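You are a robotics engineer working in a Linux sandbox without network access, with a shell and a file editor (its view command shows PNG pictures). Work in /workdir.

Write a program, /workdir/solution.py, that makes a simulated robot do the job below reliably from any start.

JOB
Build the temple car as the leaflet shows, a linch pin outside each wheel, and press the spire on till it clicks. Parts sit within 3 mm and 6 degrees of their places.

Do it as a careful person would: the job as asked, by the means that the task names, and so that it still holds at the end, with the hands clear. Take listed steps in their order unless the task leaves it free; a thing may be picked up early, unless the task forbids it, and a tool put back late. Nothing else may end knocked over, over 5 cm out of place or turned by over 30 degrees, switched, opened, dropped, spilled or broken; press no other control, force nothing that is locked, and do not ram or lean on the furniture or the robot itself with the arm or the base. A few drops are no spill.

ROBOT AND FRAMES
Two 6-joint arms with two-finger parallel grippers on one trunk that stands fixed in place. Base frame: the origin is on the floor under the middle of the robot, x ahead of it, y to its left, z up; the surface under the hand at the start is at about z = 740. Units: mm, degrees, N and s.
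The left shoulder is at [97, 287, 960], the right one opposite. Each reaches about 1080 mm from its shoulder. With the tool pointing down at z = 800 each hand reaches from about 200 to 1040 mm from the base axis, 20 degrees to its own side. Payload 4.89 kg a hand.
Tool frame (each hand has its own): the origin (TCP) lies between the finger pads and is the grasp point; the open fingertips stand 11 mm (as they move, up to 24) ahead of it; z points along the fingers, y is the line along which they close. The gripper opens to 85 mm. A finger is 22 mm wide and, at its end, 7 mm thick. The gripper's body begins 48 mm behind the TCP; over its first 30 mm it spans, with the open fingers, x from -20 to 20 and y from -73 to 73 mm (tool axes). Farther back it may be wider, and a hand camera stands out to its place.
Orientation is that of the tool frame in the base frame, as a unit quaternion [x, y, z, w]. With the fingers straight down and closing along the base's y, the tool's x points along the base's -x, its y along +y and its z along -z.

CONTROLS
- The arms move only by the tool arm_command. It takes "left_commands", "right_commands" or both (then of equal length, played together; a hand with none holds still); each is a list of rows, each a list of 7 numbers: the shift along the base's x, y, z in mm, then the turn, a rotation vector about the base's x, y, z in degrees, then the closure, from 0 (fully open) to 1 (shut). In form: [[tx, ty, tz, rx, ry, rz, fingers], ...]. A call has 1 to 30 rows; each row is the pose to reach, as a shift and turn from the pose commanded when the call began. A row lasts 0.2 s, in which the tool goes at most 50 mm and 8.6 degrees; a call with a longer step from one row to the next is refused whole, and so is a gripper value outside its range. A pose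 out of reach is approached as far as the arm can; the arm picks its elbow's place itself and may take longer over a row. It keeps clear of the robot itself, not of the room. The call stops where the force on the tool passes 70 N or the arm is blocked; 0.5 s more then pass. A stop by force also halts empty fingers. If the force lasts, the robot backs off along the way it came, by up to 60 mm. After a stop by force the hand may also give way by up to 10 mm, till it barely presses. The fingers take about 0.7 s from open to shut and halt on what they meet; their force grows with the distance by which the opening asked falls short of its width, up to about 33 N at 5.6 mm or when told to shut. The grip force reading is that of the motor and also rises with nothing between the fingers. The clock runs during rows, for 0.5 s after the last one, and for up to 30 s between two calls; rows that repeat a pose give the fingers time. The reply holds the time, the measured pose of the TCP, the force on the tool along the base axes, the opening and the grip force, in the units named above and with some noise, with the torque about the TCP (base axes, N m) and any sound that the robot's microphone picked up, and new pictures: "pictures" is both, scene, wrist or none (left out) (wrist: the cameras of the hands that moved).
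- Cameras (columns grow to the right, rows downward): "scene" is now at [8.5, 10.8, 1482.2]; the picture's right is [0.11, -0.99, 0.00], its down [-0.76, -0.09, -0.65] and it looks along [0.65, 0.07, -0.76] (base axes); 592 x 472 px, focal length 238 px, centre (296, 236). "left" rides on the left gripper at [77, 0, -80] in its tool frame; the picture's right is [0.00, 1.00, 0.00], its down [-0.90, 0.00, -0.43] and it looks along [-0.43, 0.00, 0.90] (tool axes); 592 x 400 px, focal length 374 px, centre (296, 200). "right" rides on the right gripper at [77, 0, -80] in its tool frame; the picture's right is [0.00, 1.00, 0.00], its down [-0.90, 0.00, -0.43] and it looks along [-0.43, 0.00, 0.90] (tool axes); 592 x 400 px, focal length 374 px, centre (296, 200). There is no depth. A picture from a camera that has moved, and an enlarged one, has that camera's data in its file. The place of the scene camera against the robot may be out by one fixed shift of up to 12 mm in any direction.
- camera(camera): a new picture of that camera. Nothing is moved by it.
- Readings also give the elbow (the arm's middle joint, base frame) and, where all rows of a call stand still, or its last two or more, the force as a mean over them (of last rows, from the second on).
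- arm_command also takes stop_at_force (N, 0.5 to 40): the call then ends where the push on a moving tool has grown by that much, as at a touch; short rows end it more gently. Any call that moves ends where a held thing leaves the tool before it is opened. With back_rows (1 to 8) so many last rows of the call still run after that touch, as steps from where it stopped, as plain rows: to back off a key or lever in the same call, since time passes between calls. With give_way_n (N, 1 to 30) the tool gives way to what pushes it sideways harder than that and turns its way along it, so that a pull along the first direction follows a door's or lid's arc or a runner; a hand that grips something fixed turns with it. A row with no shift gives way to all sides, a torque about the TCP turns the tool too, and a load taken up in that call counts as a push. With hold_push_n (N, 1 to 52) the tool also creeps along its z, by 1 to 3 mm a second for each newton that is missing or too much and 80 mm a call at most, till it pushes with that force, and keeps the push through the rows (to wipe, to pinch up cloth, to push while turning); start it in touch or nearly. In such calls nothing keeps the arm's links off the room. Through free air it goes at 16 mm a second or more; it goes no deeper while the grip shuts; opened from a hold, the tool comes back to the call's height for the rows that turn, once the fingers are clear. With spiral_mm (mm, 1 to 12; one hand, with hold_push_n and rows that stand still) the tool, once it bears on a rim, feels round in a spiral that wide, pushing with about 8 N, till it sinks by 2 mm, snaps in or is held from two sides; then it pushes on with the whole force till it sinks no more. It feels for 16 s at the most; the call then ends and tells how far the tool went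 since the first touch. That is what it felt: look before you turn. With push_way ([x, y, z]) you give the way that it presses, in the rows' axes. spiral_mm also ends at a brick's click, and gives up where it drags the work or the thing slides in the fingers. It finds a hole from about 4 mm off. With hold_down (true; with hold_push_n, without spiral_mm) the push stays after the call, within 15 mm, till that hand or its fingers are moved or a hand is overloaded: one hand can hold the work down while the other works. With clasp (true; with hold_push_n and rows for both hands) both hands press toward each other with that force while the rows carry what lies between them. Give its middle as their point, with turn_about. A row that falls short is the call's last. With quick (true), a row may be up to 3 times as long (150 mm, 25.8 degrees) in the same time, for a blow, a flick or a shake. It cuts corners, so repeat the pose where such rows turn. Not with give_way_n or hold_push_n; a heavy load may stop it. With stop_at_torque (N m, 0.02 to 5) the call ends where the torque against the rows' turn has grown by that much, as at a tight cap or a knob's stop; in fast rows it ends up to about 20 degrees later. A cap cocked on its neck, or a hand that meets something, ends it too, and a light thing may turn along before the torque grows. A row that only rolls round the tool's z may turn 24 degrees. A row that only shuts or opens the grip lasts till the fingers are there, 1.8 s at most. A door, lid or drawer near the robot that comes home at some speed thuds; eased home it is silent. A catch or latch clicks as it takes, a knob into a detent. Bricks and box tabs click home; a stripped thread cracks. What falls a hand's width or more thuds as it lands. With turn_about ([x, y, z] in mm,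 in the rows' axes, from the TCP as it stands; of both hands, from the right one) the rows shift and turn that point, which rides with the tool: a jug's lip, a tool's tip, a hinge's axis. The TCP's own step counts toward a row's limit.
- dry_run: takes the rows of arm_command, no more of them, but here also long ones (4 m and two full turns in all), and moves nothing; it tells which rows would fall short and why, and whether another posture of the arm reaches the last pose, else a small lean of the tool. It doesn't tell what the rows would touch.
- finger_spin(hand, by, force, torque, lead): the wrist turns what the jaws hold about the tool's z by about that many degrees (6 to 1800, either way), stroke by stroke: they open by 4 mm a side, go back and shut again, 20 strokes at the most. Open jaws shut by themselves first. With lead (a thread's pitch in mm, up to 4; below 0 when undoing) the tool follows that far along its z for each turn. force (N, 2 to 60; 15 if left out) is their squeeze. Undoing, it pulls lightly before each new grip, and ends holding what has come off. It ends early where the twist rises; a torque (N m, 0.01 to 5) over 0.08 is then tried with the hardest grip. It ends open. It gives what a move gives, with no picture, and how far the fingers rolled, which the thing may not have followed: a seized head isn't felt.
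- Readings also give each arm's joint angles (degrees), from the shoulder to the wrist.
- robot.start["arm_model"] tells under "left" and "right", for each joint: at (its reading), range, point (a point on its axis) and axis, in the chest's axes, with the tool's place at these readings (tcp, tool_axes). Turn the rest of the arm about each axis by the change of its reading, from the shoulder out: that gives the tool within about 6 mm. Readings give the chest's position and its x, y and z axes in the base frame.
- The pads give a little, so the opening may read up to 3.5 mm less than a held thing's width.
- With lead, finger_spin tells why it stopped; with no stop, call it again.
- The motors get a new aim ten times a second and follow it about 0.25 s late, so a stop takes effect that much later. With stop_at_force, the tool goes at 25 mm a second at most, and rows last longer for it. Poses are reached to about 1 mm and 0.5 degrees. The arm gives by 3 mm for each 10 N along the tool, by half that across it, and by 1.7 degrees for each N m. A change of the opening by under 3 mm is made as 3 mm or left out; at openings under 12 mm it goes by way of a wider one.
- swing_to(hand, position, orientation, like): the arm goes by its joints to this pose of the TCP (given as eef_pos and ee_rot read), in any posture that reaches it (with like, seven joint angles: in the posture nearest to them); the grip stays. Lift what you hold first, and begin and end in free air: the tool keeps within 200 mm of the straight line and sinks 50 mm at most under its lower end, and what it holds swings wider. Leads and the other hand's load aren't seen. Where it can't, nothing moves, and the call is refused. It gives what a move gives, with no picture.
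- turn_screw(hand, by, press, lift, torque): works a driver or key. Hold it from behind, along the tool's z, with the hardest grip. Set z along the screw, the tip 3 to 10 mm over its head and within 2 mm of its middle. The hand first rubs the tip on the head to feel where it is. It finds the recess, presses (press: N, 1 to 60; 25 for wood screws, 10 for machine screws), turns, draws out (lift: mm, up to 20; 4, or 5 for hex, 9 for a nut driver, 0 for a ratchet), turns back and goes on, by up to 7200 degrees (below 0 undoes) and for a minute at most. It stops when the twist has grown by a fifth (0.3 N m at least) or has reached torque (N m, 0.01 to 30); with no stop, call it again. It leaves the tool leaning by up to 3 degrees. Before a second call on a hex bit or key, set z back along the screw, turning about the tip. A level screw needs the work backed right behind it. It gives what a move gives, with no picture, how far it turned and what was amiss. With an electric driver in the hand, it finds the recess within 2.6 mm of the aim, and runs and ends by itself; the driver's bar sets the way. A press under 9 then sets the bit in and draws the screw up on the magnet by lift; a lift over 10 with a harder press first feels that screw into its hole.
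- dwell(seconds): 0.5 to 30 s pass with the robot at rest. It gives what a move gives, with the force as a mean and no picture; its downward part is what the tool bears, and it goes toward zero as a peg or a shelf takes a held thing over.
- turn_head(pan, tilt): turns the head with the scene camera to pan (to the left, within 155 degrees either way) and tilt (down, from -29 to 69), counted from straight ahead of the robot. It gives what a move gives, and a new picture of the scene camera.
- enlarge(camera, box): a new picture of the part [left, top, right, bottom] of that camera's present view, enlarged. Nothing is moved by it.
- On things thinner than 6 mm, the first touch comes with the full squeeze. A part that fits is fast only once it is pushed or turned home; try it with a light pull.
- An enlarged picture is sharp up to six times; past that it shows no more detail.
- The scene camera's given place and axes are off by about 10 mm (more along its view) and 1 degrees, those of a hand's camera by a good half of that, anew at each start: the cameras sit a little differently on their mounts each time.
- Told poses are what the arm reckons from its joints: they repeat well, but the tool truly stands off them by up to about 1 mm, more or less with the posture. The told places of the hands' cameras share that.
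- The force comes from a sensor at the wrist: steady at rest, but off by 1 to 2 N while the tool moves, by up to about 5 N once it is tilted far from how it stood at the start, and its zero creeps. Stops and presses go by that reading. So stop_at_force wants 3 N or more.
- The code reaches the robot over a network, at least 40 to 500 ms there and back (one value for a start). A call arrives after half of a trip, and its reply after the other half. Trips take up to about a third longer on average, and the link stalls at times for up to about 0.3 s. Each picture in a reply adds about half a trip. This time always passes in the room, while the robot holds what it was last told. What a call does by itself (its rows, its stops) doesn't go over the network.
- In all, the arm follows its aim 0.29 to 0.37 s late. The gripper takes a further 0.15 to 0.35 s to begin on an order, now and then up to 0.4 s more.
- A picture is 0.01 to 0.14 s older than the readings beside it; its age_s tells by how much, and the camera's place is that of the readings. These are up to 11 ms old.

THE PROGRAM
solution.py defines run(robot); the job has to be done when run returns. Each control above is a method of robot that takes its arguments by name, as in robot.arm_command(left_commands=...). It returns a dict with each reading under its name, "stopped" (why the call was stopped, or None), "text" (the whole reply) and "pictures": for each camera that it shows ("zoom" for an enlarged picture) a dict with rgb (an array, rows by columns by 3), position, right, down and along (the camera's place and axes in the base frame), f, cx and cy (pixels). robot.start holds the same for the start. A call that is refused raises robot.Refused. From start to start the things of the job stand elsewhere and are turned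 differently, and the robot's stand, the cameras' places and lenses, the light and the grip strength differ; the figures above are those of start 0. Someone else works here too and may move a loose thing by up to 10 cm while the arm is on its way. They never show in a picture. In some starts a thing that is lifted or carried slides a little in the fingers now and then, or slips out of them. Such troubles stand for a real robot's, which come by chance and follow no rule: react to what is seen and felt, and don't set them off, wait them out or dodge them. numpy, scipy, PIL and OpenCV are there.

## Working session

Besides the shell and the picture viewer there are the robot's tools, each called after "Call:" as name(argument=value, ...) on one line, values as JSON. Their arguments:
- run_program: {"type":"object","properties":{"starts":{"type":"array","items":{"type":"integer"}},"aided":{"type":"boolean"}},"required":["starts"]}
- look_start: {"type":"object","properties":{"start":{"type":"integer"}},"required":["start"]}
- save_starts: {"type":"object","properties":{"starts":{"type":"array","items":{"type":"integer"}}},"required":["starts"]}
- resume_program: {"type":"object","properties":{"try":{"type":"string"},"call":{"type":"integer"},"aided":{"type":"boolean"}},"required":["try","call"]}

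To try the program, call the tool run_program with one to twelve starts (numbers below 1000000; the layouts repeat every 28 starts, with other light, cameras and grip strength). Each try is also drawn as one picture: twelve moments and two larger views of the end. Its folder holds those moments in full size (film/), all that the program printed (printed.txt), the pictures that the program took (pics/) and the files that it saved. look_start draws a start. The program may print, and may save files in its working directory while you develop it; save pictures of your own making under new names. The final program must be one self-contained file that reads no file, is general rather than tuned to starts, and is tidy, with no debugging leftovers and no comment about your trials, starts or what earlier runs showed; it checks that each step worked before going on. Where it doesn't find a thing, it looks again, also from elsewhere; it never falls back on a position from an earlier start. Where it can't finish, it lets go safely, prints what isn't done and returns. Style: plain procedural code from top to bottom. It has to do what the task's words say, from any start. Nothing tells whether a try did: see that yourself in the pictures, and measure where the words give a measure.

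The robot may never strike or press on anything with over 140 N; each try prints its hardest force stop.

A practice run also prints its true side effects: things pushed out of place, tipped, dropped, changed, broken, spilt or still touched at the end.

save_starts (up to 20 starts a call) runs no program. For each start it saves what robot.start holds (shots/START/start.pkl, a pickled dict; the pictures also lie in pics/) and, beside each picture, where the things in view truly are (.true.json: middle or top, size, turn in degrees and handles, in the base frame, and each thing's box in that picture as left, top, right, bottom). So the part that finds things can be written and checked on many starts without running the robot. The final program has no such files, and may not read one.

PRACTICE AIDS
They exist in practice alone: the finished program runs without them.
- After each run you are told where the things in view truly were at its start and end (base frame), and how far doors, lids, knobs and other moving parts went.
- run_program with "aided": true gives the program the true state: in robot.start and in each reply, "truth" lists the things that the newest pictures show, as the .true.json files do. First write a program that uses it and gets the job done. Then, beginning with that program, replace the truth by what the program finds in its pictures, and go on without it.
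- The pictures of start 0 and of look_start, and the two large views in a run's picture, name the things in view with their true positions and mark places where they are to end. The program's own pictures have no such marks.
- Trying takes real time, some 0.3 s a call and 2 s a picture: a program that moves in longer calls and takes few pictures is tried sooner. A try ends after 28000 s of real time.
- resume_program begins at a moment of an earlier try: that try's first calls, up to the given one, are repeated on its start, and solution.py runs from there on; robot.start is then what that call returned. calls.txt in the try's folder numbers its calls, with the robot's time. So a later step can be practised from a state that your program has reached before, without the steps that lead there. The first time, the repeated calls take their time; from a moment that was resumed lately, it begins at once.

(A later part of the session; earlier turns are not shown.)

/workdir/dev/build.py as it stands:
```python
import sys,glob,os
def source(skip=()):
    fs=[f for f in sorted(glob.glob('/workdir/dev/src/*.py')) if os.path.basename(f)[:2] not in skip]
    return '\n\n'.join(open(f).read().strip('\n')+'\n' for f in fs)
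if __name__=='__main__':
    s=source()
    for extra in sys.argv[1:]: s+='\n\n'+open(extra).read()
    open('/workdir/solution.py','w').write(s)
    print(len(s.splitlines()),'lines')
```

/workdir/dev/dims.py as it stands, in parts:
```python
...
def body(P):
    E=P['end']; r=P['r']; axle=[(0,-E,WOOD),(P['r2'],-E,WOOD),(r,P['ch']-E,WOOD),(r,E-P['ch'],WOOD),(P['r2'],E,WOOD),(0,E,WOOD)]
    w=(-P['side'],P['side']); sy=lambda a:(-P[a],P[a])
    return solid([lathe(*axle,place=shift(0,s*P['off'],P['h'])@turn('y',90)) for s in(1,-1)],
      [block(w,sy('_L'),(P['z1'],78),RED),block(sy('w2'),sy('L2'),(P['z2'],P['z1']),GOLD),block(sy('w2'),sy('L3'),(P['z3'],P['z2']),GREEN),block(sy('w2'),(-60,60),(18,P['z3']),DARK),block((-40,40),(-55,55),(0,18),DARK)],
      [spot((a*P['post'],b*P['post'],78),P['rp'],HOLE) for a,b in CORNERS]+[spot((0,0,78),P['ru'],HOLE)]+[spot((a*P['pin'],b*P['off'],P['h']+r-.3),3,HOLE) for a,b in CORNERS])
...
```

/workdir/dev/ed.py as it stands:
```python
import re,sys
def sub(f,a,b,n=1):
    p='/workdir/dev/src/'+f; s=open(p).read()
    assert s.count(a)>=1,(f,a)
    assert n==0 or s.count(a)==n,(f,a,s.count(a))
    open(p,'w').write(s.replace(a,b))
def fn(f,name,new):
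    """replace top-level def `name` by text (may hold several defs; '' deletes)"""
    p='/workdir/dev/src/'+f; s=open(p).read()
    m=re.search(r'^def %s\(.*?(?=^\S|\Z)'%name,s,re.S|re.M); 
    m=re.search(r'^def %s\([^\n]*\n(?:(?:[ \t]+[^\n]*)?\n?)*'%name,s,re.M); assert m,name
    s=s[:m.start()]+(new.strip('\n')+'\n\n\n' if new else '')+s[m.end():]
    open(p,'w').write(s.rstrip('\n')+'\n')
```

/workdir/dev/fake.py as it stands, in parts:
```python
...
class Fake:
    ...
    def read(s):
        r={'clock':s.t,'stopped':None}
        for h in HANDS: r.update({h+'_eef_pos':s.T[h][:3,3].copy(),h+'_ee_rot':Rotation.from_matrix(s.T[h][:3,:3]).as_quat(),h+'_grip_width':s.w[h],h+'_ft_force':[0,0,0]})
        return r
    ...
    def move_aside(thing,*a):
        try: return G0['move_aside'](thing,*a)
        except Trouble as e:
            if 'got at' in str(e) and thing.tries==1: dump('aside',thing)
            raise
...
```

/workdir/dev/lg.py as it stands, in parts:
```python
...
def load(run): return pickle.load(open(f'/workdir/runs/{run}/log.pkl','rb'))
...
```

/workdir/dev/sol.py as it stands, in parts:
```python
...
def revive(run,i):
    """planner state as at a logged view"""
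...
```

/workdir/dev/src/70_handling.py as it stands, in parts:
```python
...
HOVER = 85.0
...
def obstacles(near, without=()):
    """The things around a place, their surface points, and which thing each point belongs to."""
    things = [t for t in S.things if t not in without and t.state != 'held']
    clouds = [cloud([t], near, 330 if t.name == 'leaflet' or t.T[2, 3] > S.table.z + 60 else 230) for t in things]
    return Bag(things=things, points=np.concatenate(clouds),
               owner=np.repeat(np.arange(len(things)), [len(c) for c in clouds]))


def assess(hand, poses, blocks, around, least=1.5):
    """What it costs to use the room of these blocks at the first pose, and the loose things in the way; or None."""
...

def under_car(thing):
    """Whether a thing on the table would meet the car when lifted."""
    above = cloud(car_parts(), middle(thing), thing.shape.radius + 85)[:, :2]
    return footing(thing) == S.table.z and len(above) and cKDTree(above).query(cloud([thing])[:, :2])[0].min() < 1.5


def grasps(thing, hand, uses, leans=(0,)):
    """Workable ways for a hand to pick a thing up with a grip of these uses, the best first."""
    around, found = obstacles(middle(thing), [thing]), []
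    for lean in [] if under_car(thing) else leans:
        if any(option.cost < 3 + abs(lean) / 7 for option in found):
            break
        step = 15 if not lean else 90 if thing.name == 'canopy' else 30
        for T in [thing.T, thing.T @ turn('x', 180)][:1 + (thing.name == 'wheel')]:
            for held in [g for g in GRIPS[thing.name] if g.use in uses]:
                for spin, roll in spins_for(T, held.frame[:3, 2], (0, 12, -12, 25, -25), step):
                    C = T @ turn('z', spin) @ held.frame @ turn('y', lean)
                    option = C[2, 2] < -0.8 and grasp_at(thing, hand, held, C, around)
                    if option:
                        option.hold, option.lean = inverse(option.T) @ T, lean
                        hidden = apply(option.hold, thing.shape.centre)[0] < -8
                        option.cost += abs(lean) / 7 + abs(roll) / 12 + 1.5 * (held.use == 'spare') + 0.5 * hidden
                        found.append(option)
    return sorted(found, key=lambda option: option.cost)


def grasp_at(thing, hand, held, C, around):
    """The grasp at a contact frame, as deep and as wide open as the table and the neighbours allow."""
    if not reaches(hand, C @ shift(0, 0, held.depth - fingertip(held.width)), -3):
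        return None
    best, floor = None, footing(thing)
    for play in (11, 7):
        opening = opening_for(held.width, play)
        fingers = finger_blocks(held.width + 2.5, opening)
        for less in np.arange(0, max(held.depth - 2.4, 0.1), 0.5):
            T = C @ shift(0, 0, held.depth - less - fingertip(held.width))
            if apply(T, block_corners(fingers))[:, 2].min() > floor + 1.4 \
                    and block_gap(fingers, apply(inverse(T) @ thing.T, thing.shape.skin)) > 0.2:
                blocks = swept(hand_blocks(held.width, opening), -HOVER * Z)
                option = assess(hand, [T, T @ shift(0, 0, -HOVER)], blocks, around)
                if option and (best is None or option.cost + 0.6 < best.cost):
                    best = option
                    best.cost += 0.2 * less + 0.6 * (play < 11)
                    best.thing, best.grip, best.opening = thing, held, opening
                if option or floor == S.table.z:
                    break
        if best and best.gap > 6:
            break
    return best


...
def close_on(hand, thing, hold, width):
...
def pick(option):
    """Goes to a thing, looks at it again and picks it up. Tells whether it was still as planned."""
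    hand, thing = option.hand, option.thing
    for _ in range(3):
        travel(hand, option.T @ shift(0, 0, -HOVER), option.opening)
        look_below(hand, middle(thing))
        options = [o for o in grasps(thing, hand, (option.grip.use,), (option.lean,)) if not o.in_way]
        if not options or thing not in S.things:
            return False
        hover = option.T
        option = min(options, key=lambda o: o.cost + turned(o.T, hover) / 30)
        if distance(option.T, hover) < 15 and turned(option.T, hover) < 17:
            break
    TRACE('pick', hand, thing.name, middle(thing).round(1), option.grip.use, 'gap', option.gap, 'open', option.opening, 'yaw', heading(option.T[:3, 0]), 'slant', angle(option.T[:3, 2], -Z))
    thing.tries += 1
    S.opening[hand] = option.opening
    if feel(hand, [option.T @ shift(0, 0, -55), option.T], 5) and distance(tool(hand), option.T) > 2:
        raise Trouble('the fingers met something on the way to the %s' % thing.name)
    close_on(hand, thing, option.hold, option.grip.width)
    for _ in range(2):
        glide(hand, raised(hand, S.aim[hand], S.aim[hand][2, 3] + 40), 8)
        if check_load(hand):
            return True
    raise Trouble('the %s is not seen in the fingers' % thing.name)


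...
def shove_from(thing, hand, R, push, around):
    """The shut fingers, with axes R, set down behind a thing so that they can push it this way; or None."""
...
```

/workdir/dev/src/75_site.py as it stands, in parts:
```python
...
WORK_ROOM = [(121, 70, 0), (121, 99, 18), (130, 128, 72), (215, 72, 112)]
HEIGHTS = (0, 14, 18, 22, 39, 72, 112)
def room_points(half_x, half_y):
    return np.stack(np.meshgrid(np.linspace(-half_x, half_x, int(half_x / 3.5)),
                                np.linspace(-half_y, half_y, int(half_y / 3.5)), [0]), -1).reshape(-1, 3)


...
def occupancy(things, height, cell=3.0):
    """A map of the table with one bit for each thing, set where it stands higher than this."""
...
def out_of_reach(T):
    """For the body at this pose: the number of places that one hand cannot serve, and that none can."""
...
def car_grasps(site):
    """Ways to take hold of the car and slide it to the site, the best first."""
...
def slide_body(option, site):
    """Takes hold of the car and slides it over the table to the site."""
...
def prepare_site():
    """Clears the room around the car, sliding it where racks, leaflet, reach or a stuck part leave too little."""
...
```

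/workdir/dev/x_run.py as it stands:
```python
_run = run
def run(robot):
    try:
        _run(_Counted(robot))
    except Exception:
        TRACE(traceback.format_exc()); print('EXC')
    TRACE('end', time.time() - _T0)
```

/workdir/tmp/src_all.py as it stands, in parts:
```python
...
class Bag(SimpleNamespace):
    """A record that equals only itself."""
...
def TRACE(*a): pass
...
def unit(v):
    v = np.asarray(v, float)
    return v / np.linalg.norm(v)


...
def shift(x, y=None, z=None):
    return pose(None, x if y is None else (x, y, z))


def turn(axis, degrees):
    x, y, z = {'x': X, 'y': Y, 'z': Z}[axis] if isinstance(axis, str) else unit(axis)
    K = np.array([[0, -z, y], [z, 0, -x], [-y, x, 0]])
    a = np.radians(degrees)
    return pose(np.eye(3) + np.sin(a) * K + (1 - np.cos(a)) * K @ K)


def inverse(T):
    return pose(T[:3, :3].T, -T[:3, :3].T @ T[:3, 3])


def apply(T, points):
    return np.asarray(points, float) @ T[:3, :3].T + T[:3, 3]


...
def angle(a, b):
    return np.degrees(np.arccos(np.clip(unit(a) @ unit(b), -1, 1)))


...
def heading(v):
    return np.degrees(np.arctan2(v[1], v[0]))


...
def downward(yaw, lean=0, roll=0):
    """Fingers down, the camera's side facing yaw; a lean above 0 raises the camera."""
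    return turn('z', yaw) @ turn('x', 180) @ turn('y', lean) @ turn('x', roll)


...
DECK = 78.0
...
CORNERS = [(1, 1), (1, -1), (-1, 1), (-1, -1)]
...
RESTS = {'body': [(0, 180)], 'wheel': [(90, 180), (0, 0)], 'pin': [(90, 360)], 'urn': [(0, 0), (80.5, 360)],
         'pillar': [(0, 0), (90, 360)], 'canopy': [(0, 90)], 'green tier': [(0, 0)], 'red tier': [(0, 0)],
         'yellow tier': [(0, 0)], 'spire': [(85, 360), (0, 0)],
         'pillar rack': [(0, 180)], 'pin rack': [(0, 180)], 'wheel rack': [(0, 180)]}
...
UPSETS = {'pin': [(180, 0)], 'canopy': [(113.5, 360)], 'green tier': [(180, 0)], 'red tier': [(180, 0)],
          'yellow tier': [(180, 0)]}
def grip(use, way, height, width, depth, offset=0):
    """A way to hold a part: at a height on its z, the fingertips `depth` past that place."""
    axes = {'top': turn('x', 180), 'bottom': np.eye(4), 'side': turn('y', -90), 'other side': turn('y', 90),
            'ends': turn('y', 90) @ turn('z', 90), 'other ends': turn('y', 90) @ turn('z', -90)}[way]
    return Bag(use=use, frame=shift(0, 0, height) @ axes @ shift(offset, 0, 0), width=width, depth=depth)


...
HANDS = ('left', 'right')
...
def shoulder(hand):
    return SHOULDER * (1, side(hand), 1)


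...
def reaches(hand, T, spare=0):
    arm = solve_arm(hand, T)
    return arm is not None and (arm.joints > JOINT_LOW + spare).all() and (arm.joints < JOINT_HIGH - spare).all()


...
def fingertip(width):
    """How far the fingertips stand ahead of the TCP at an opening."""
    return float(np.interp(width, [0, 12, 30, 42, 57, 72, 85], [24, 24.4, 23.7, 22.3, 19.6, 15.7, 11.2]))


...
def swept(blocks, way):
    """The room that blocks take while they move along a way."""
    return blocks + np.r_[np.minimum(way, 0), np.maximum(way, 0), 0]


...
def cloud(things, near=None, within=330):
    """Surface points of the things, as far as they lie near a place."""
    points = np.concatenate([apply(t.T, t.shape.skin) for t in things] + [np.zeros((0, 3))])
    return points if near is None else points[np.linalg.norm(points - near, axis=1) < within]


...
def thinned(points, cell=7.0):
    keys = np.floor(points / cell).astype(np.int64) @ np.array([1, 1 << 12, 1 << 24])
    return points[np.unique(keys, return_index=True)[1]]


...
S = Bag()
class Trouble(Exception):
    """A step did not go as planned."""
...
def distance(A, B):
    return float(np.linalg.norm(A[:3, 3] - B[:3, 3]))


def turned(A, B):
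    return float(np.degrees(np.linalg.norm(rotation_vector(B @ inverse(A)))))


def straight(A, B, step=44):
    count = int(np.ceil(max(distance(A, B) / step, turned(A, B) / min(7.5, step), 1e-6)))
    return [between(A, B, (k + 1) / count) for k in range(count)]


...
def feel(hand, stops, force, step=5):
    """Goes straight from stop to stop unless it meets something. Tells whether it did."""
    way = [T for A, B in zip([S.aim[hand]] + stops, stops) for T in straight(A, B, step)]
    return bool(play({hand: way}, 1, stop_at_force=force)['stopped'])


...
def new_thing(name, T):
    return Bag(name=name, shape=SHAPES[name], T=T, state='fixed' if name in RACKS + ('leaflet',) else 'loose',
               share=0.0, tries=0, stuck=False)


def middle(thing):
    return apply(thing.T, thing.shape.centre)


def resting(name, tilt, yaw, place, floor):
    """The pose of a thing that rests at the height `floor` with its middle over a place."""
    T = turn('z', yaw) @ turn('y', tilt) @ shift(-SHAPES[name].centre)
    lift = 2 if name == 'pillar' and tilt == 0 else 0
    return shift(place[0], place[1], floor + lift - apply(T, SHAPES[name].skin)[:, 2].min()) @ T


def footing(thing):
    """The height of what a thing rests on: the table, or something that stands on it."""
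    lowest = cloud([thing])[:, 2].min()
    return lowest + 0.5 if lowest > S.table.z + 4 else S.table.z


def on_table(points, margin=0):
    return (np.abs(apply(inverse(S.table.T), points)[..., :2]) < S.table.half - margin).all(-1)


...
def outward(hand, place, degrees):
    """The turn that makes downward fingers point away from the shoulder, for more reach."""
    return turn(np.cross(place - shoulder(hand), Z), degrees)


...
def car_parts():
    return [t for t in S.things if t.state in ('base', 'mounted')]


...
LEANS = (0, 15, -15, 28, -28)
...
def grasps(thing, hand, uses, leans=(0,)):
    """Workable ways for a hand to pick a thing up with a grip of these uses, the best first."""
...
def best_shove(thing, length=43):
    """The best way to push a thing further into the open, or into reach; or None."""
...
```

```bash
cd /workdir/dev; cat > /tmp/a.py <<'E'
from ed import *
F='75_site.py'
fn(F,'choose_site','''def possible_sites():
    """Poses for the body on the table, each with what it costs to get there; the cheapest first."""
    sites = [(0, S.body.T)] + ([] if S.site is None else [(-5, S.site)])
    sites += [(1.5 + np.hypot(x, y) / 150 + abs(yaw) / 30, shift(x, y, 0) @ S.body.T @ turn('z', yaw))
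              for x in range(-260, 101, 20) for y in range(-200, 201, 20) for yaw in (0, 12, -12, 24, -24)]
    corners = [(115 * a, 85 * b, 0) for a, b in CORNERS]
    return sorted((site for site in sites if on_table(apply(site[1], corners), 25).all()), key=lambda site: site[0])


def choose_site(briefly):
    """Where the body is best built up, or briefly stands clear of stuck parts, with the things in the way; or None."""
    things = [t for t in S.things if t.state in ('loose', 'fixed')][:60]
    stuck = sum(1 << k for k, t in enumerate(things) if t.stuck)
    fixed = sum(1 << k for k, t in enumerate(things) if t.state == 'fixed') | stuck
    maps = {z: occupancy(things, z) for z in HEIGHTS}
    car = apply(inverse(S.body.T), cloud(car_parts()))
    levels = np.digitize(car[:, 2] - 3, HEIGHTS[1:])
    own = [(thinned(car[levels == k] * (1, 1, 0), 4), maps[HEIGHTS[k]]) for k in np.unique(levels)]
    work = [(room_points(x, y), maps[z]) for x, y, z in ([(105, 110, 0)] if briefly else WORK_ROOM)]

    def met(T, rooms):
        bits = 0
        for points, lookup in rooms:
            bits |= lookup(apply(T, points))
        return bits

    def hopeless(bits, cost):
        return bits & fixed or best and cost + bin(bits).count('1') >= best.cost

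    best = None
    for cost, T in possible_sites():
        if hopeless(0, cost):
            break
        bits = met(T, work) & (stuck if briefly else -1)
        if hopeless(bits, cost):
            continue
        one_handed, none = (0, 0) if briefly else out_of_reach(T)
        cost += 1.2 * one_handed + 50 * none
        if hopeless(bits, cost):
            continue
        for B in straight(S.body.T, T, 8)[1:]:
            bits |= met(B, own)
        if hopeless(bits, cost):
            continue
        stay = distance(T, S.body.T) < 6 and turned(T, S.body.T) < 3
        for grasp in [None] if stay else car_grasps(T)[:1]:
            in_way = [t for k, t in enumerate(things) if bits >> k & 1 or grasp and t in grasp.in_way]
            if not hopeless(0, cost + len(in_way)):
                best = Bag(T=T, cost=cost + len(in_way), in_way=in_way, grasp=grasp, brief=briefly)
    return best
''')
fn(F,'prepare_site','''def prepare_site():
    """Clears the room around the car, sliding it where racks, leaflet, reach or a stuck part leave too little."""
    for _ in range(16):
        site = choose_site(False) or any(t.stuck for t in S.things) and choose_site(True)
        if not site and not S.slots[0].part and not any(t.stuck for t in S.things):
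            raise Trouble('there is no room on the table to build the car')
        TRACE('site', site and (site.T[:3, 3] - S.body.T[:3, 3], turned(site.T, S.body.T), site.cost, site.brief, [t.name for t in site.in_way]))
        S.site = site.T if site and (site.in_way or site.grasp) else None
        if S.site is None:
            for thing in S.things:
                thing.stuck = False
            if not site or not site.brief:
                return
        elif site.in_way:
            move_aside(min(site.in_way, key=lambda t: (t.tries, -middle(t)[2])))
        else:
            slide_body(site.grasp, site.T)
            if distance(S.body.T, site.T) < 20:
                S.site = None
    raise Trouble('the room around the body could not be cleared')
''')
E
python3 - < /tmp/a.py; export OMP_NUM_THREADS=1; (timeout 560 python3 fake.py 016_start7 0.01 4 > /tmp/f1.txt 2>&1 &  timeout 560 python3 fake.py 016_start6,018_start33 0.01 4 > /tmp/f2.txt 2>&1; wait); cat /tmp/f1.txt /tmp/f2.txt
```

```text
016_start6 4  623s robot 240 calls 111s cpu | move aside:wheel; slid:True*2; DROP:wheel 0 ; TROUBLE:the held thing left the tool; move aside:wheel*2; DROP:wheel 90 ; TROUBLE:the held thing left the tool; DROP:wheel 0 deck; TROUBLE:the held thing left the tool; move aside:wheel; DROP:wheel 0 ; TROUBLE:the held thing left the tool; DROP:wheel 0 deck; TROUBLE:the held thing left the tool; move aside:wheel; DROP:wheel 0 ; TROUBLE:the held thing left the tool; move aside:wheel; TROUBLE:the wheel cannot be got at where it lies; move aside:pin; slid:True; move aside:urn; DROP:urn 0 ; TROUBLE:the held thing left the tool; slid:True; TROUBLE:no hand can get at the place of the wheel; move aside:wheel; slid:True; move aside:wheel; slid:True; move aside:wheel; shove:wheel; move aside:wheel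; DROP:wheel 0 ; TROUBLE:the held thing left the tool; Not done: wheel not mounted; pin not mounted; pin not mounted; pin not mounted; pin not mo
```

```bash
cd /workdir/dev; tail -25 ../tmp/fake_016_start7_4.log | sed -e 's/  */ /g' | cut -c1-170; echo; tail -22 ../tmp/fake_016_start6_4.log | grep -v '== step' | sed -e 's/  */ /g' | cut -c1-170; echo; tail -8 ../tmp/fake_018_start33_4.log | sed -e 's/  */ /g' | cut -c1-170
```

```text
 848 == step pillar
 850 == step pillar
 853 pick right pillar [ 590. -379.9 786.7] mount gap 21.83450129447876 open 26.8 yaw -89.99999955893753 slant 0.00012462463463335833
 863 mount right pillar 9 gap 35.32469453979329 yaw -57.36034196062906
 868 insert pillar (0, 0) out 1.1368683772161603e-13 at [-0. 0.] F [0. 0. 0.]
 871 == step pillar
 874 pick right pillar [ 529.9 -379.9 786.6] mount gap 40.0 open 26.8 yaw -89.99999984350069 slant 0.00011316285779772857
 884 mount right pillar 10 gap 27.766609816002926 yaw -57.36034196062907
 889 DROP pillar 90 [713.7 -75.8 825.6] deck
 889 insert pillar (0, 0) out 0.0 at [0. 0.] F [0. 0. 0.]
 893 == step pillar
 896 pick right pillar [548.9 -33.5 747.6] give gap 9.504322501255578 open 26.8 yaw -70.84086492799653 slant 0.0
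 904 DROP pillar 0 [532. -40.6 786.6] 
 904 TROUBLE the held thing left the tool 
 910 == step pillar
 910 == step pillar
 910 move aside pillar [714. -76. 826.] 0
 910 dump aside 5
 910 TROUBLE the pillar cannot be got at where it lies 
 912 == step pillar
 912 site (array([0., 0., 0.]), 0.0, np.float64(1.0), False, ['pillar'])
 912 move aside pillar [714. -76. 826.] 0
 912 TROUBLE the pillar cannot be got at where it lies 
 913 == step pillar
 913 site (array([0., 0., 0.]), 0.0, np.float64(-4.0), False, ['pillar'])

 486 site (array([ 20., -20., 0.]), 12.000000000000002, np.float64(57.88856180831641), False, ['wheel'])
 486 move aside wheel [ 878. -169. 750.] 1
 494 pick right wheel [ 878. -169.3 750. ] give gap 28.131912374820445 open 68.5 yaw -73.42655707860872 slant 0.0
 501 put down wheel [ 730. -220. 750.]
 512 site (array([ 20., -20., 0.]), 12.000000000000002, np.float64(49.8), False, [])
 531 slid True False [ 0. -0. 0.] 4.092112677085009e-15
 531 site (array([ 0., -60., 0.]), 24.000000000000004, np.float64(9.7), False, ['wheel'])
 531 move aside wheel [ 730. -220. 750.] 2
 534 pick right wheel [ 730. -220. 750.] give gap 32.50921090201094 open 68.5 yaw -90.00000000000004 slant 0.0
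 542 put down wheel [ 745. -560. 750.]
 554 site (array([ 0., -60., 0.]), 24.000000000000004, np.float64(1.0), False, [])
 575 slid True False [0. 0. 0.] 1.1051050618841054e-14
 575 site (array([0., 0., 0.]), 0.0, np.float64(6.0), False, [])
 575 move aside wheel [ 745. -560. 750.] 1
 586 shove right wheel [ 745. -560. 750.] [43. 0. 0.]
 599 move aside wheel [ 788. -560. 750.] 1
 601 pick right wheel [ 788. -560. 750.] give gap 40.0 open 68.5 yaw 44.99999999999993 slant 0.0
 609 put down wheel [685. -20. 750.]
 615 DROP wheel 0 [773.4 7.3 750. ] 
 615 TROUBLE the held thing left the tool 

 1332 shove left green tier [642.9 69.2 752. ] [37.2 21.5 0. ]
 1344 == step green tier
 1344 move aside green tier [680. 91. 752.] 1
 1347 shove left green tier [680.2 90.7 752. ] [-41.5 -11.1 0. ]
 1359 == step green tier
 1359 move aside green tier [639. 80. 752.] 1
 1359 TROUBLE the green tier cannot be got at where it lies 
 1361 == step green tier
```

```bash
cd /workdir/dev; grep -n -A14 'DROP green' ../tmp/fake_018_start33_4.log | grep -v '== step' | sed -e 's/  */ /g' | cut -c1-170 | tail -22; grep -n 'dump' ../tmp/fake_018_start33_4.log; ls ../tmp/dumps
```

```text
214: 1268 DROP green tier 0 [627.5 38.1 752. ] 
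215- 1268 TROUBLE the held thing left the tool 
218- 1278 move aside green tier [628. 38. 752.] 1
219- 1280 shove left green tier [627.5 38.1 752. ] [11.1 41.5 0. ]
221- 1293 move aside green tier [639. 80. 752.] 1
222- 1296 shove left green tier [638.7 79.6 752. ] [41.5 11.1 0. ]
224- 1308 move aside green tier [680. 91. 752.] 1
225- 1310 shove left green tier [680.2 90.7 752. ] [-37.2 -21.5 0. ]
227- 1323 move aside green tier [643. 69. 752.] 1
228- 1332 shove left green tier [642.9 69.2 752. ] [37.2 21.5 0. ]
0.pkl
1.pkl
2.pkl
3.pkl
4.pkl
5.pkl
```

```bash
cd /workdir/dev; grep -E 'site|slid' ../tmp/fake_018_start33_4.log | sed -e 's/  */ /g' | cut -c1-150 | tail -6; cat > t21.py <<'E'
"""t21.py RUN STEP N seed: drops the next part at random places near the car; can the planner get at it (shoves assumed ideal)?"""
from sol import *
import sys,time
np.set_printoptions(precision=0,suppress=True,linewidth=200)
run,name,N,seed=sys.argv[1],sys.argv[2],int(sys.argv[3]),int(sys.argv[4])
f=open(f'/workdir/runs/{run}/views.pkl','rb'); i=0; k=None
while True:
    try: d=pickle.load(f)
    except Exception: break
    if any(t['state']=='held' and t['name']==name for t in d['things']): k=i
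    i+=1
revive(run,k); S.things=[t for t in S.things if t.state!='held']; base=list(S.things); rng=np.random.default_rng(seed)
S.used_places=[]
for n in range(N):
    S.things=list(base)
    while True:
        rests=RESTS[name]+[u for u in UPSETS.get(name,[]) if 'tier' not in name]
        p=middle(S.body)+rng.normal(size=3)*100
        deck=(np.abs(apply(inverse(S.body.T),p)[:2])<(40,75)).all() and name in('pin','urn','pillar','spire','wheel')
        t=new_thing(name,resting(name,rests[rng.integers(len(rests))][0],rng.uniform(0,360),p,S.table.z+DECK*deck))
        pts=cloud([t]); pts=np.r_[pts,pts-4*Z]
        if on_table(p,30) and cKDTree(cloud([o for o in base if not(deck and o is S.body)])).query(pts)[0].min()>2 and (deck or np.abs(apply(inverse(S.body.T),cloud([t]))[:,:2]/(47,63)).max(1).min()>1): break
    S.things.append(t); log=[]; t0=time.time(); where=apply(inverse(S.body.T),middle(t)); tilt=angle(t.T[:3,2],Z)
    for step in range(6):
        o=[o for h in HANDS for o in grasps(t,h,('mount','give','spare'),LEANS)[:1]]
        if o: log.append('grasp'+str([x.name for x in min(o,key=lambda o:o.cost).in_way])); break
        s=best_shove(t)
        if not s: log.append('STUCK'); break
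        log.append('shove%d'%heading(S.body.T[:3,:3].T@s.push)); t.T=shift(s.push)@t.T; t.tries+=1
        if name=='pin' and t.T[2,2]<-0.9: t.T=resting('pin',90,heading(-s.push),middle(t),S.table.z)
    if log!=['grasp[]']: print(run[-7:],name,where,'tilt %d'%tilt,' '.join(log),'%.0fs'%(time.time()-t0),flush=True)
E
export OMP_NUM_THREADS=1; (for n in 'green tier' canopy pillar; do timeout 170 python3 t21.py 018_start33 "$n" 20 1; done > /tmp/f1.txt 2>&1 &  for n in 'yellow tier' spire pin; do timeout 170 python3 t21.py 018_start29 "$n" 20 1; done > /tmp/f2.txt 2>&1; wait); cat /tmp/f1.txt /tmp/f2.txt
```

```text
 1092 slid True False [0. 0. 0.] 2.7109747124669175e-14
 1092 site (array([ 0., -40., 0.]), 23.999999999999996, np.float64(6.166666666666666), False, [])
 1117 slid True False [0. 0. 0.] 7.21583646544541e-15
 1117 site (array([-20., 20., 0.]), 12.000000000000002, np.float64(3.2885618083164125), False, [])
 1135 slid True False [0. 0. 0.] 7.47644097638563e-15
 1135 site (array([0., 0., 0.]), 0.0, np.float64(1.2), False, [])
start33 green tier [-120.  -73.   12.] tilt 0 shove-42 STUCK 4s
start33 green tier [120.  43.  12.] tilt 0 shove-117 STUCK 110s
start33 green tier [-102.  -94.   12.] tilt 0 shove-27 STUCK 4s
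start33 green tier [-118.   12.   12.] tilt 0 STUCK 2s
start33 green tier [-115.  -48.   12.] tilt 0 STUCK 2s
start33 green tier [  56. -112.   12.] tilt 0 STUCK 1s
start33 green tier [-113.    5.   12.] tilt 0 STUCK 2s
start33 green tier [-103.    0.   12.] tilt 0 STUCK 2s
start33 green tier [-124.   41.   12.] tilt 0 STUCK 2s
start33 green tier [-122.   47.   12.] tilt 0 STUCK 2s
start33 green tier [102. -86.  12.] tilt 0 shove32 grasp[] 3s
start33 canopy [-111.   16.   25.] tilt 113 STUCK 5s
start33 canopy [-119.   79.   25.] tilt 113 STUCK 6s
start33 canopy [104. -63.  25.] tilt 113 shove47 grasp[] 18s
start33 canopy [-14. 113.  25.] tilt 113 shove2 shove2 grasp[] 27s
start33 canopy [  0. 136.  55.] tilt 0 shove-177 shove2 shove-162 shove2 shove2 shove152 67s
start33 canopy [-13. 100.  25.] tilt 113 shove-177 shove32 grasp[] 37s
start33 pillar [120.  43.   8.] tilt 90 shove-117 grasp[] 3s
start33 pillar [-119.   79.    8.] tilt 90 shove-57 shove92 shove-87 shove92 shove77 grasp[] 14s
start29 yellow tier [  1. -91.  12.] tilt 0 STUCK 92s
start29 pin [ 83. -32.  18.] tilt 180 STUCK 55s
start29 pin [-81. -35.  18.] tilt 180 STUCK 43s
start29 pin [73. 83.  6.] tilt 90 shove136 grasp[] 26s
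```

```bash
cd /workdir/dev; cat > /tmp/a.py <<'E'
from ed import *
F='70_handling.py'
fn(F,'under_car','''def free_pushes(thing, length):
    """The level shifts of this length along which a thing stays clear of the others, each with the gap at its end."""
    own, around = thinned(cloud([thing]), 3), obstacles(middle(thing), [thing]).points
    low = cKDTree(np.r_[around[around[:, 2] < own[:, 2].max() + 2], [-1e4 * Z]])
    for course in range(0, 360, 15):
        push = length * turn('z', course)[:3, 0]
        gaps = [min(40, low.query(own + share * push)[0].min()) for share in (0, 0.15, 0.4, 0.7, 1)]
        if min(gaps) > min(gaps[0], 3) - 1.2 and on_table(middle(thing) + push, thing.shape.radius + 15):
            yield push, gaps[-1]


def way_out(thing):
    """How a thing has to be drawn along the table before it can be lifted past the car; None if there is no way."""
    above, own = cKDTree(cloud(car_parts())[:, :2]), cloud([thing])[:, :2]

    def gap(push):
        return above.query(own + push[:2], distance_upper_bound=20)[0].min()

    if footing(thing) > S.table.z or gap(np.zeros(3)) > 1.5:
        return np.zeros(3)
    for length in (12, 25, 45):
        pushes = [push for push, _ in free_pushes(thing, length) if gap(push) > 4]
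        if pushes:
            return max(pushes, key=gap)
    return None
''')
sub(F,'''    around, found = obstacles(middle(thing), [thing]), []
    for lean in [] if under_car(thing) else leans:
''','''    around, draw, found = obstacles(middle(thing), [thing]), way_out(thing), []
    for lean in [] if draw is None else leans:
''')
sub(F,"grasp_at(thing, hand, held, C, around)\n                    if","grasp_at(thing, hand, held, C, around, draw)\n                    if")
sub(F,"def grasp_at(thing, hand, held, C, around):","def grasp_at(thing, hand, held, C, around, draw):")
sub(F,'''                option = assess(hand, [T, T @ shift(0, 0, -HOVER)], blocks, around)
                if option and (best''','''                option = assess(hand, [T, T @ shift(0, 0, -HOVER)], swept(blocks, draw @ T[:3, :3]), around)
                if option and (best''')
sub(F,"best.thing, best.grip, best.opening = thing, held, opening","best.thing, best.grip, best.opening, best.draw = thing, held, opening, draw")
sub(F,'''    close_on(hand, thing, option.hold, option.grip.width)
    for _''','''    close_on(hand, thing, option.hold, option.grip.width)
    if option.draw.any():
        feel(hand, [shift(option.draw + 0.5 * Z) @ S.aim[hand]], 6, 3)
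    for _''')
fn(F,'best_shove','''def best_shove(thing):
    """The best way to push a thing further into the open, away from the car, or into reach; or None."""
    around, centre, plans, best = obstacles(middle(thing), [thing]), middle(thing), [], None
    off_car = (centre - middle(S.body)) * (1, 1, 0)
    for (push, gap), hand in product(free_pushes(thing, 43), HANDS):
        out = (centre - shoulder(hand)) * (1, 1, 0)
        gain = gap / 8 - push @ unit(out) / 6 * (np.linalg.norm(out) > 860)
        gain += push @ unit(off_car) / 10 * (np.linalg.norm(off_car) < 200)
        plans += [(slant / 15 - gain, hand, R, push) for slant in (0, 25, 42) for yaw in range(0, 360, 90)
                  for R in [outward(hand, centre, slant) @ downward(heading(push) + yaw)]
                  if reaches(hand, shift(centre - push / 3) @ R @ shift(0, 0, -fingertip(0)))]
    for cost, hand, R, push in sorted(plans, key=lambda plan: plan[0])[thing.tries % 3::3]:
        if best and cost + 2.5 > best.cost:
            break
        option = shove_from(thing, hand, R, push, around)
        if option and (best is None or option.cost + cost < best.cost):
            best = option
            best.cost += cost
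    return best
''')
E
python3 - < /tmp/a.py; grep -n under_car src/*.py; export OMP_NUM_THREADS=1; (for n in 'green tier' canopy pillar; do timeout 180 python3 t21.py 018_start33 "$n" 20 1; done > /tmp/f1.txt 2>&1 &  for n in 'yellow tier' spire pin; do timeout 180 python3 t21.py 018_start29 "$n" 20 1; done > /tmp/f2.txt 2>&1; wait); cat /tmp/f1.txt /tmp/f2.txt
```

```text
start33 green tier [-120.  -73.   12.] tilt 0 shove-42 STUCK 18s
start33 green tier [-102.  -94.   12.] tilt 0 shove-27 grasp[] 15s
start33 green tier [-118.   12.   12.] tilt 0 STUCK 10s
start33 green tier [-115.  -48.   12.] tilt 0 STUCK 10s
start33 green tier [  56. -112.   12.] tilt 0 STUCK 6s
start33 green tier [-113.    5.   12.] tilt 0 STUCK 10s
start33 green tier [-103.    0.   12.] tilt 0 STUCK 10s
start33 green tier [-124.   41.   12.] tilt 0 STUCK 9s
start33 green tier [-122.   47.   12.] tilt 0 STUCK 8s
start33 canopy [-111.   16.   25.] tilt 113 STUCK 24s
start33 canopy [-119.   79.   25.] tilt 113 STUCK 27s
start33 canopy [104. -63.  25.] tilt 113 shove62 grasp[] 44s
start33 canopy [-14. 113.  25.] tilt 113 shove-177 grasp[] 70s
start29 yellow tier [  1. -91.  12.] tilt 0 STUCK 95s
start29 yellow tier [ -92. -258.   12.] tilt 0 STUCK 12s
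start29 spire [  4. -29. 101.] tilt 0 STUCK 166s
start29 pin [ 83. -32.  18.] tilt 180 STUCK 58s
start29 pin [-81. -35.  18.] tilt 180 STUCK 43s
start29 pin [ 28. -87.  18.] tilt 180 STUCK 67s
```

```bash
cd /workdir/dev; cat > /tmp/a.py <<'E'
import sys; sys.argv=['','018_start33','green tier','0','1']
exec(open('t21.py').read())
print([(t.name,apply(inverse(S.body.T),middle(t))[:2]) for t in S.things if t.state in('fixed','loose') and np.linalg.norm(middle(t)-middle(S.body))<260], S.body.T[:3,3], S.table.T[:3,3], S.table.half)
for x,y in ((-118,12),(-124,41),(56,-112)):
    t=new_thing('green tier',resting('green tier',0,0,apply(S.body.T,(x,y,0)),S.table.z)); S.things=base+[t]
    t0=time.time(); w=way_out(t); print(x,y,w,time.time()-t0,[len(list(free_pushes(t,l))) for l in (12,25,45)])
E
python3 - < /tmp/a.py
```

```text
[('pin rack', array([ 128., -180.])), ('pin rack', array([114., 228.])), ('wheel rack', array([  14., -180.])), ('wheel rack', array([-100.,  215.])), ('wheel rack', array([ -89., -184.])), ('wheel rack', array([ -1., 219.])), ('spire', array([  -9., -143.]))] [730. -70. 740.] [916. -44. 740.] [344. 692.]
-118 12 None 4.477866172790527 [0, 0, 0]
-124 41 None 3.805535316467285 [0, 0, 0]
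56 -112 None 2.761833429336548 [13, 2, 0]
```

```bash
cd /workdir/dev; cat > /tmp/a.py <<'E'
from ed import *
F='70_handling.py'
fn(F,'free_pushes','''def free_pushes(thing, length):
    """The level shifts of this length along which a thing stays clear of the others, each with the gap at its end."""
    own, around = thinned(cloud([thing]), 3), obstacles(middle(thing), [thing]).points
    low = cKDTree(np.r_[around[around[:, 2] < own[:, 2].max() + 2], [-1e4 * Z]])

    def gap(points, most):
        return min(most, low.query(points, distance_upper_bound=most)[0].min())

    least = gap(own, 3) - 1.2
    for course in range(0, 360, 15):
        push = length * turn('z', course)[:3, 0]
        if all(gap(own + share * push, 3) > least for share in (0.15, 0.4, 0.7, 1)):
            yield push, gap(own[::5] + push, 40)
''')
sub(F,'''        out = (centre - shoulder(hand)) * (1, 1, 0)
        gain''','''        if not on_table(centre + push, 25):
            continue
        out = (centre - shoulder(hand)) * (1, 1, 0)
        gain''')
sub(F,"cloud([thing])[:, :2]\n\n    def gap(push)","thinned(cloud([thing]) * (1, 1, 0), 2)[:, :2]\n\n    def gap(push)")
E
python3 - < /tmp/a.py;  export OMP_NUM_THREADS=1; (for n in 'green tier' canopy wheel; do timeout 180 python3 t21.py 018_start33 "$n" 20 1; done > /tmp/f1.txt 2>&1 &  for n in 'green tier' urn pillar; do timeout 180 python3 t21.py 018_start29 "$n" 20 2; done > /tmp/f2.txt 2>&1; wait); cat /tmp/f1.txt /tmp/f2.txt
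```

```text
start33 green tier [  56. -112.   12.] tilt 0 STUCK 1s
start33 canopy [104. -63.  25.] tilt 113 shove62 grasp[] 38s
start33 canopy [-14. 113.  25.] tilt 113 shove167 grasp[] 6s
start33 canopy [-13. 100.  25.] tilt 113 shove167 grasp[] 64s
start33 canopy [-105.  -57.   25.] tilt 113 shove-72 grasp[] 13s
start29 green tier [ 222. -278.   12.] tilt 0 STUCK 19s
start29 green tier [ -31. -264.   12.] tilt 0 STUCK 21s
start29 urn [-89. -16.  16.] tilt 80 STUCK 30s
start29 urn [86. 20. 26.] tilt 0 STUCK 43s
start29 urn [-74.  -1.  26.] tilt 0 STUCK 42s
start29 pillar [-89. -15.   8.] tilt 90 STUCK 29s
start29 pillar [-100.  -44.    8.] tilt 90 shove-103 grasp[] 19s
start29 pillar [62. 79.  8.] tilt 90 shove1 grasp[] 31s
```

```bash
cd /workdir/dev; export OMP_NUM_THREADS=1; timeout 400 python3 fake.py 018_start29 0.002 1; python3 build.py x_trace.py x_run.py x_drop.py
```

```text
018_start29 1  654s robot 237 calls 71s cpu | move aside:pin; The temple car is built and its spire has clicked.
2762 lines
```

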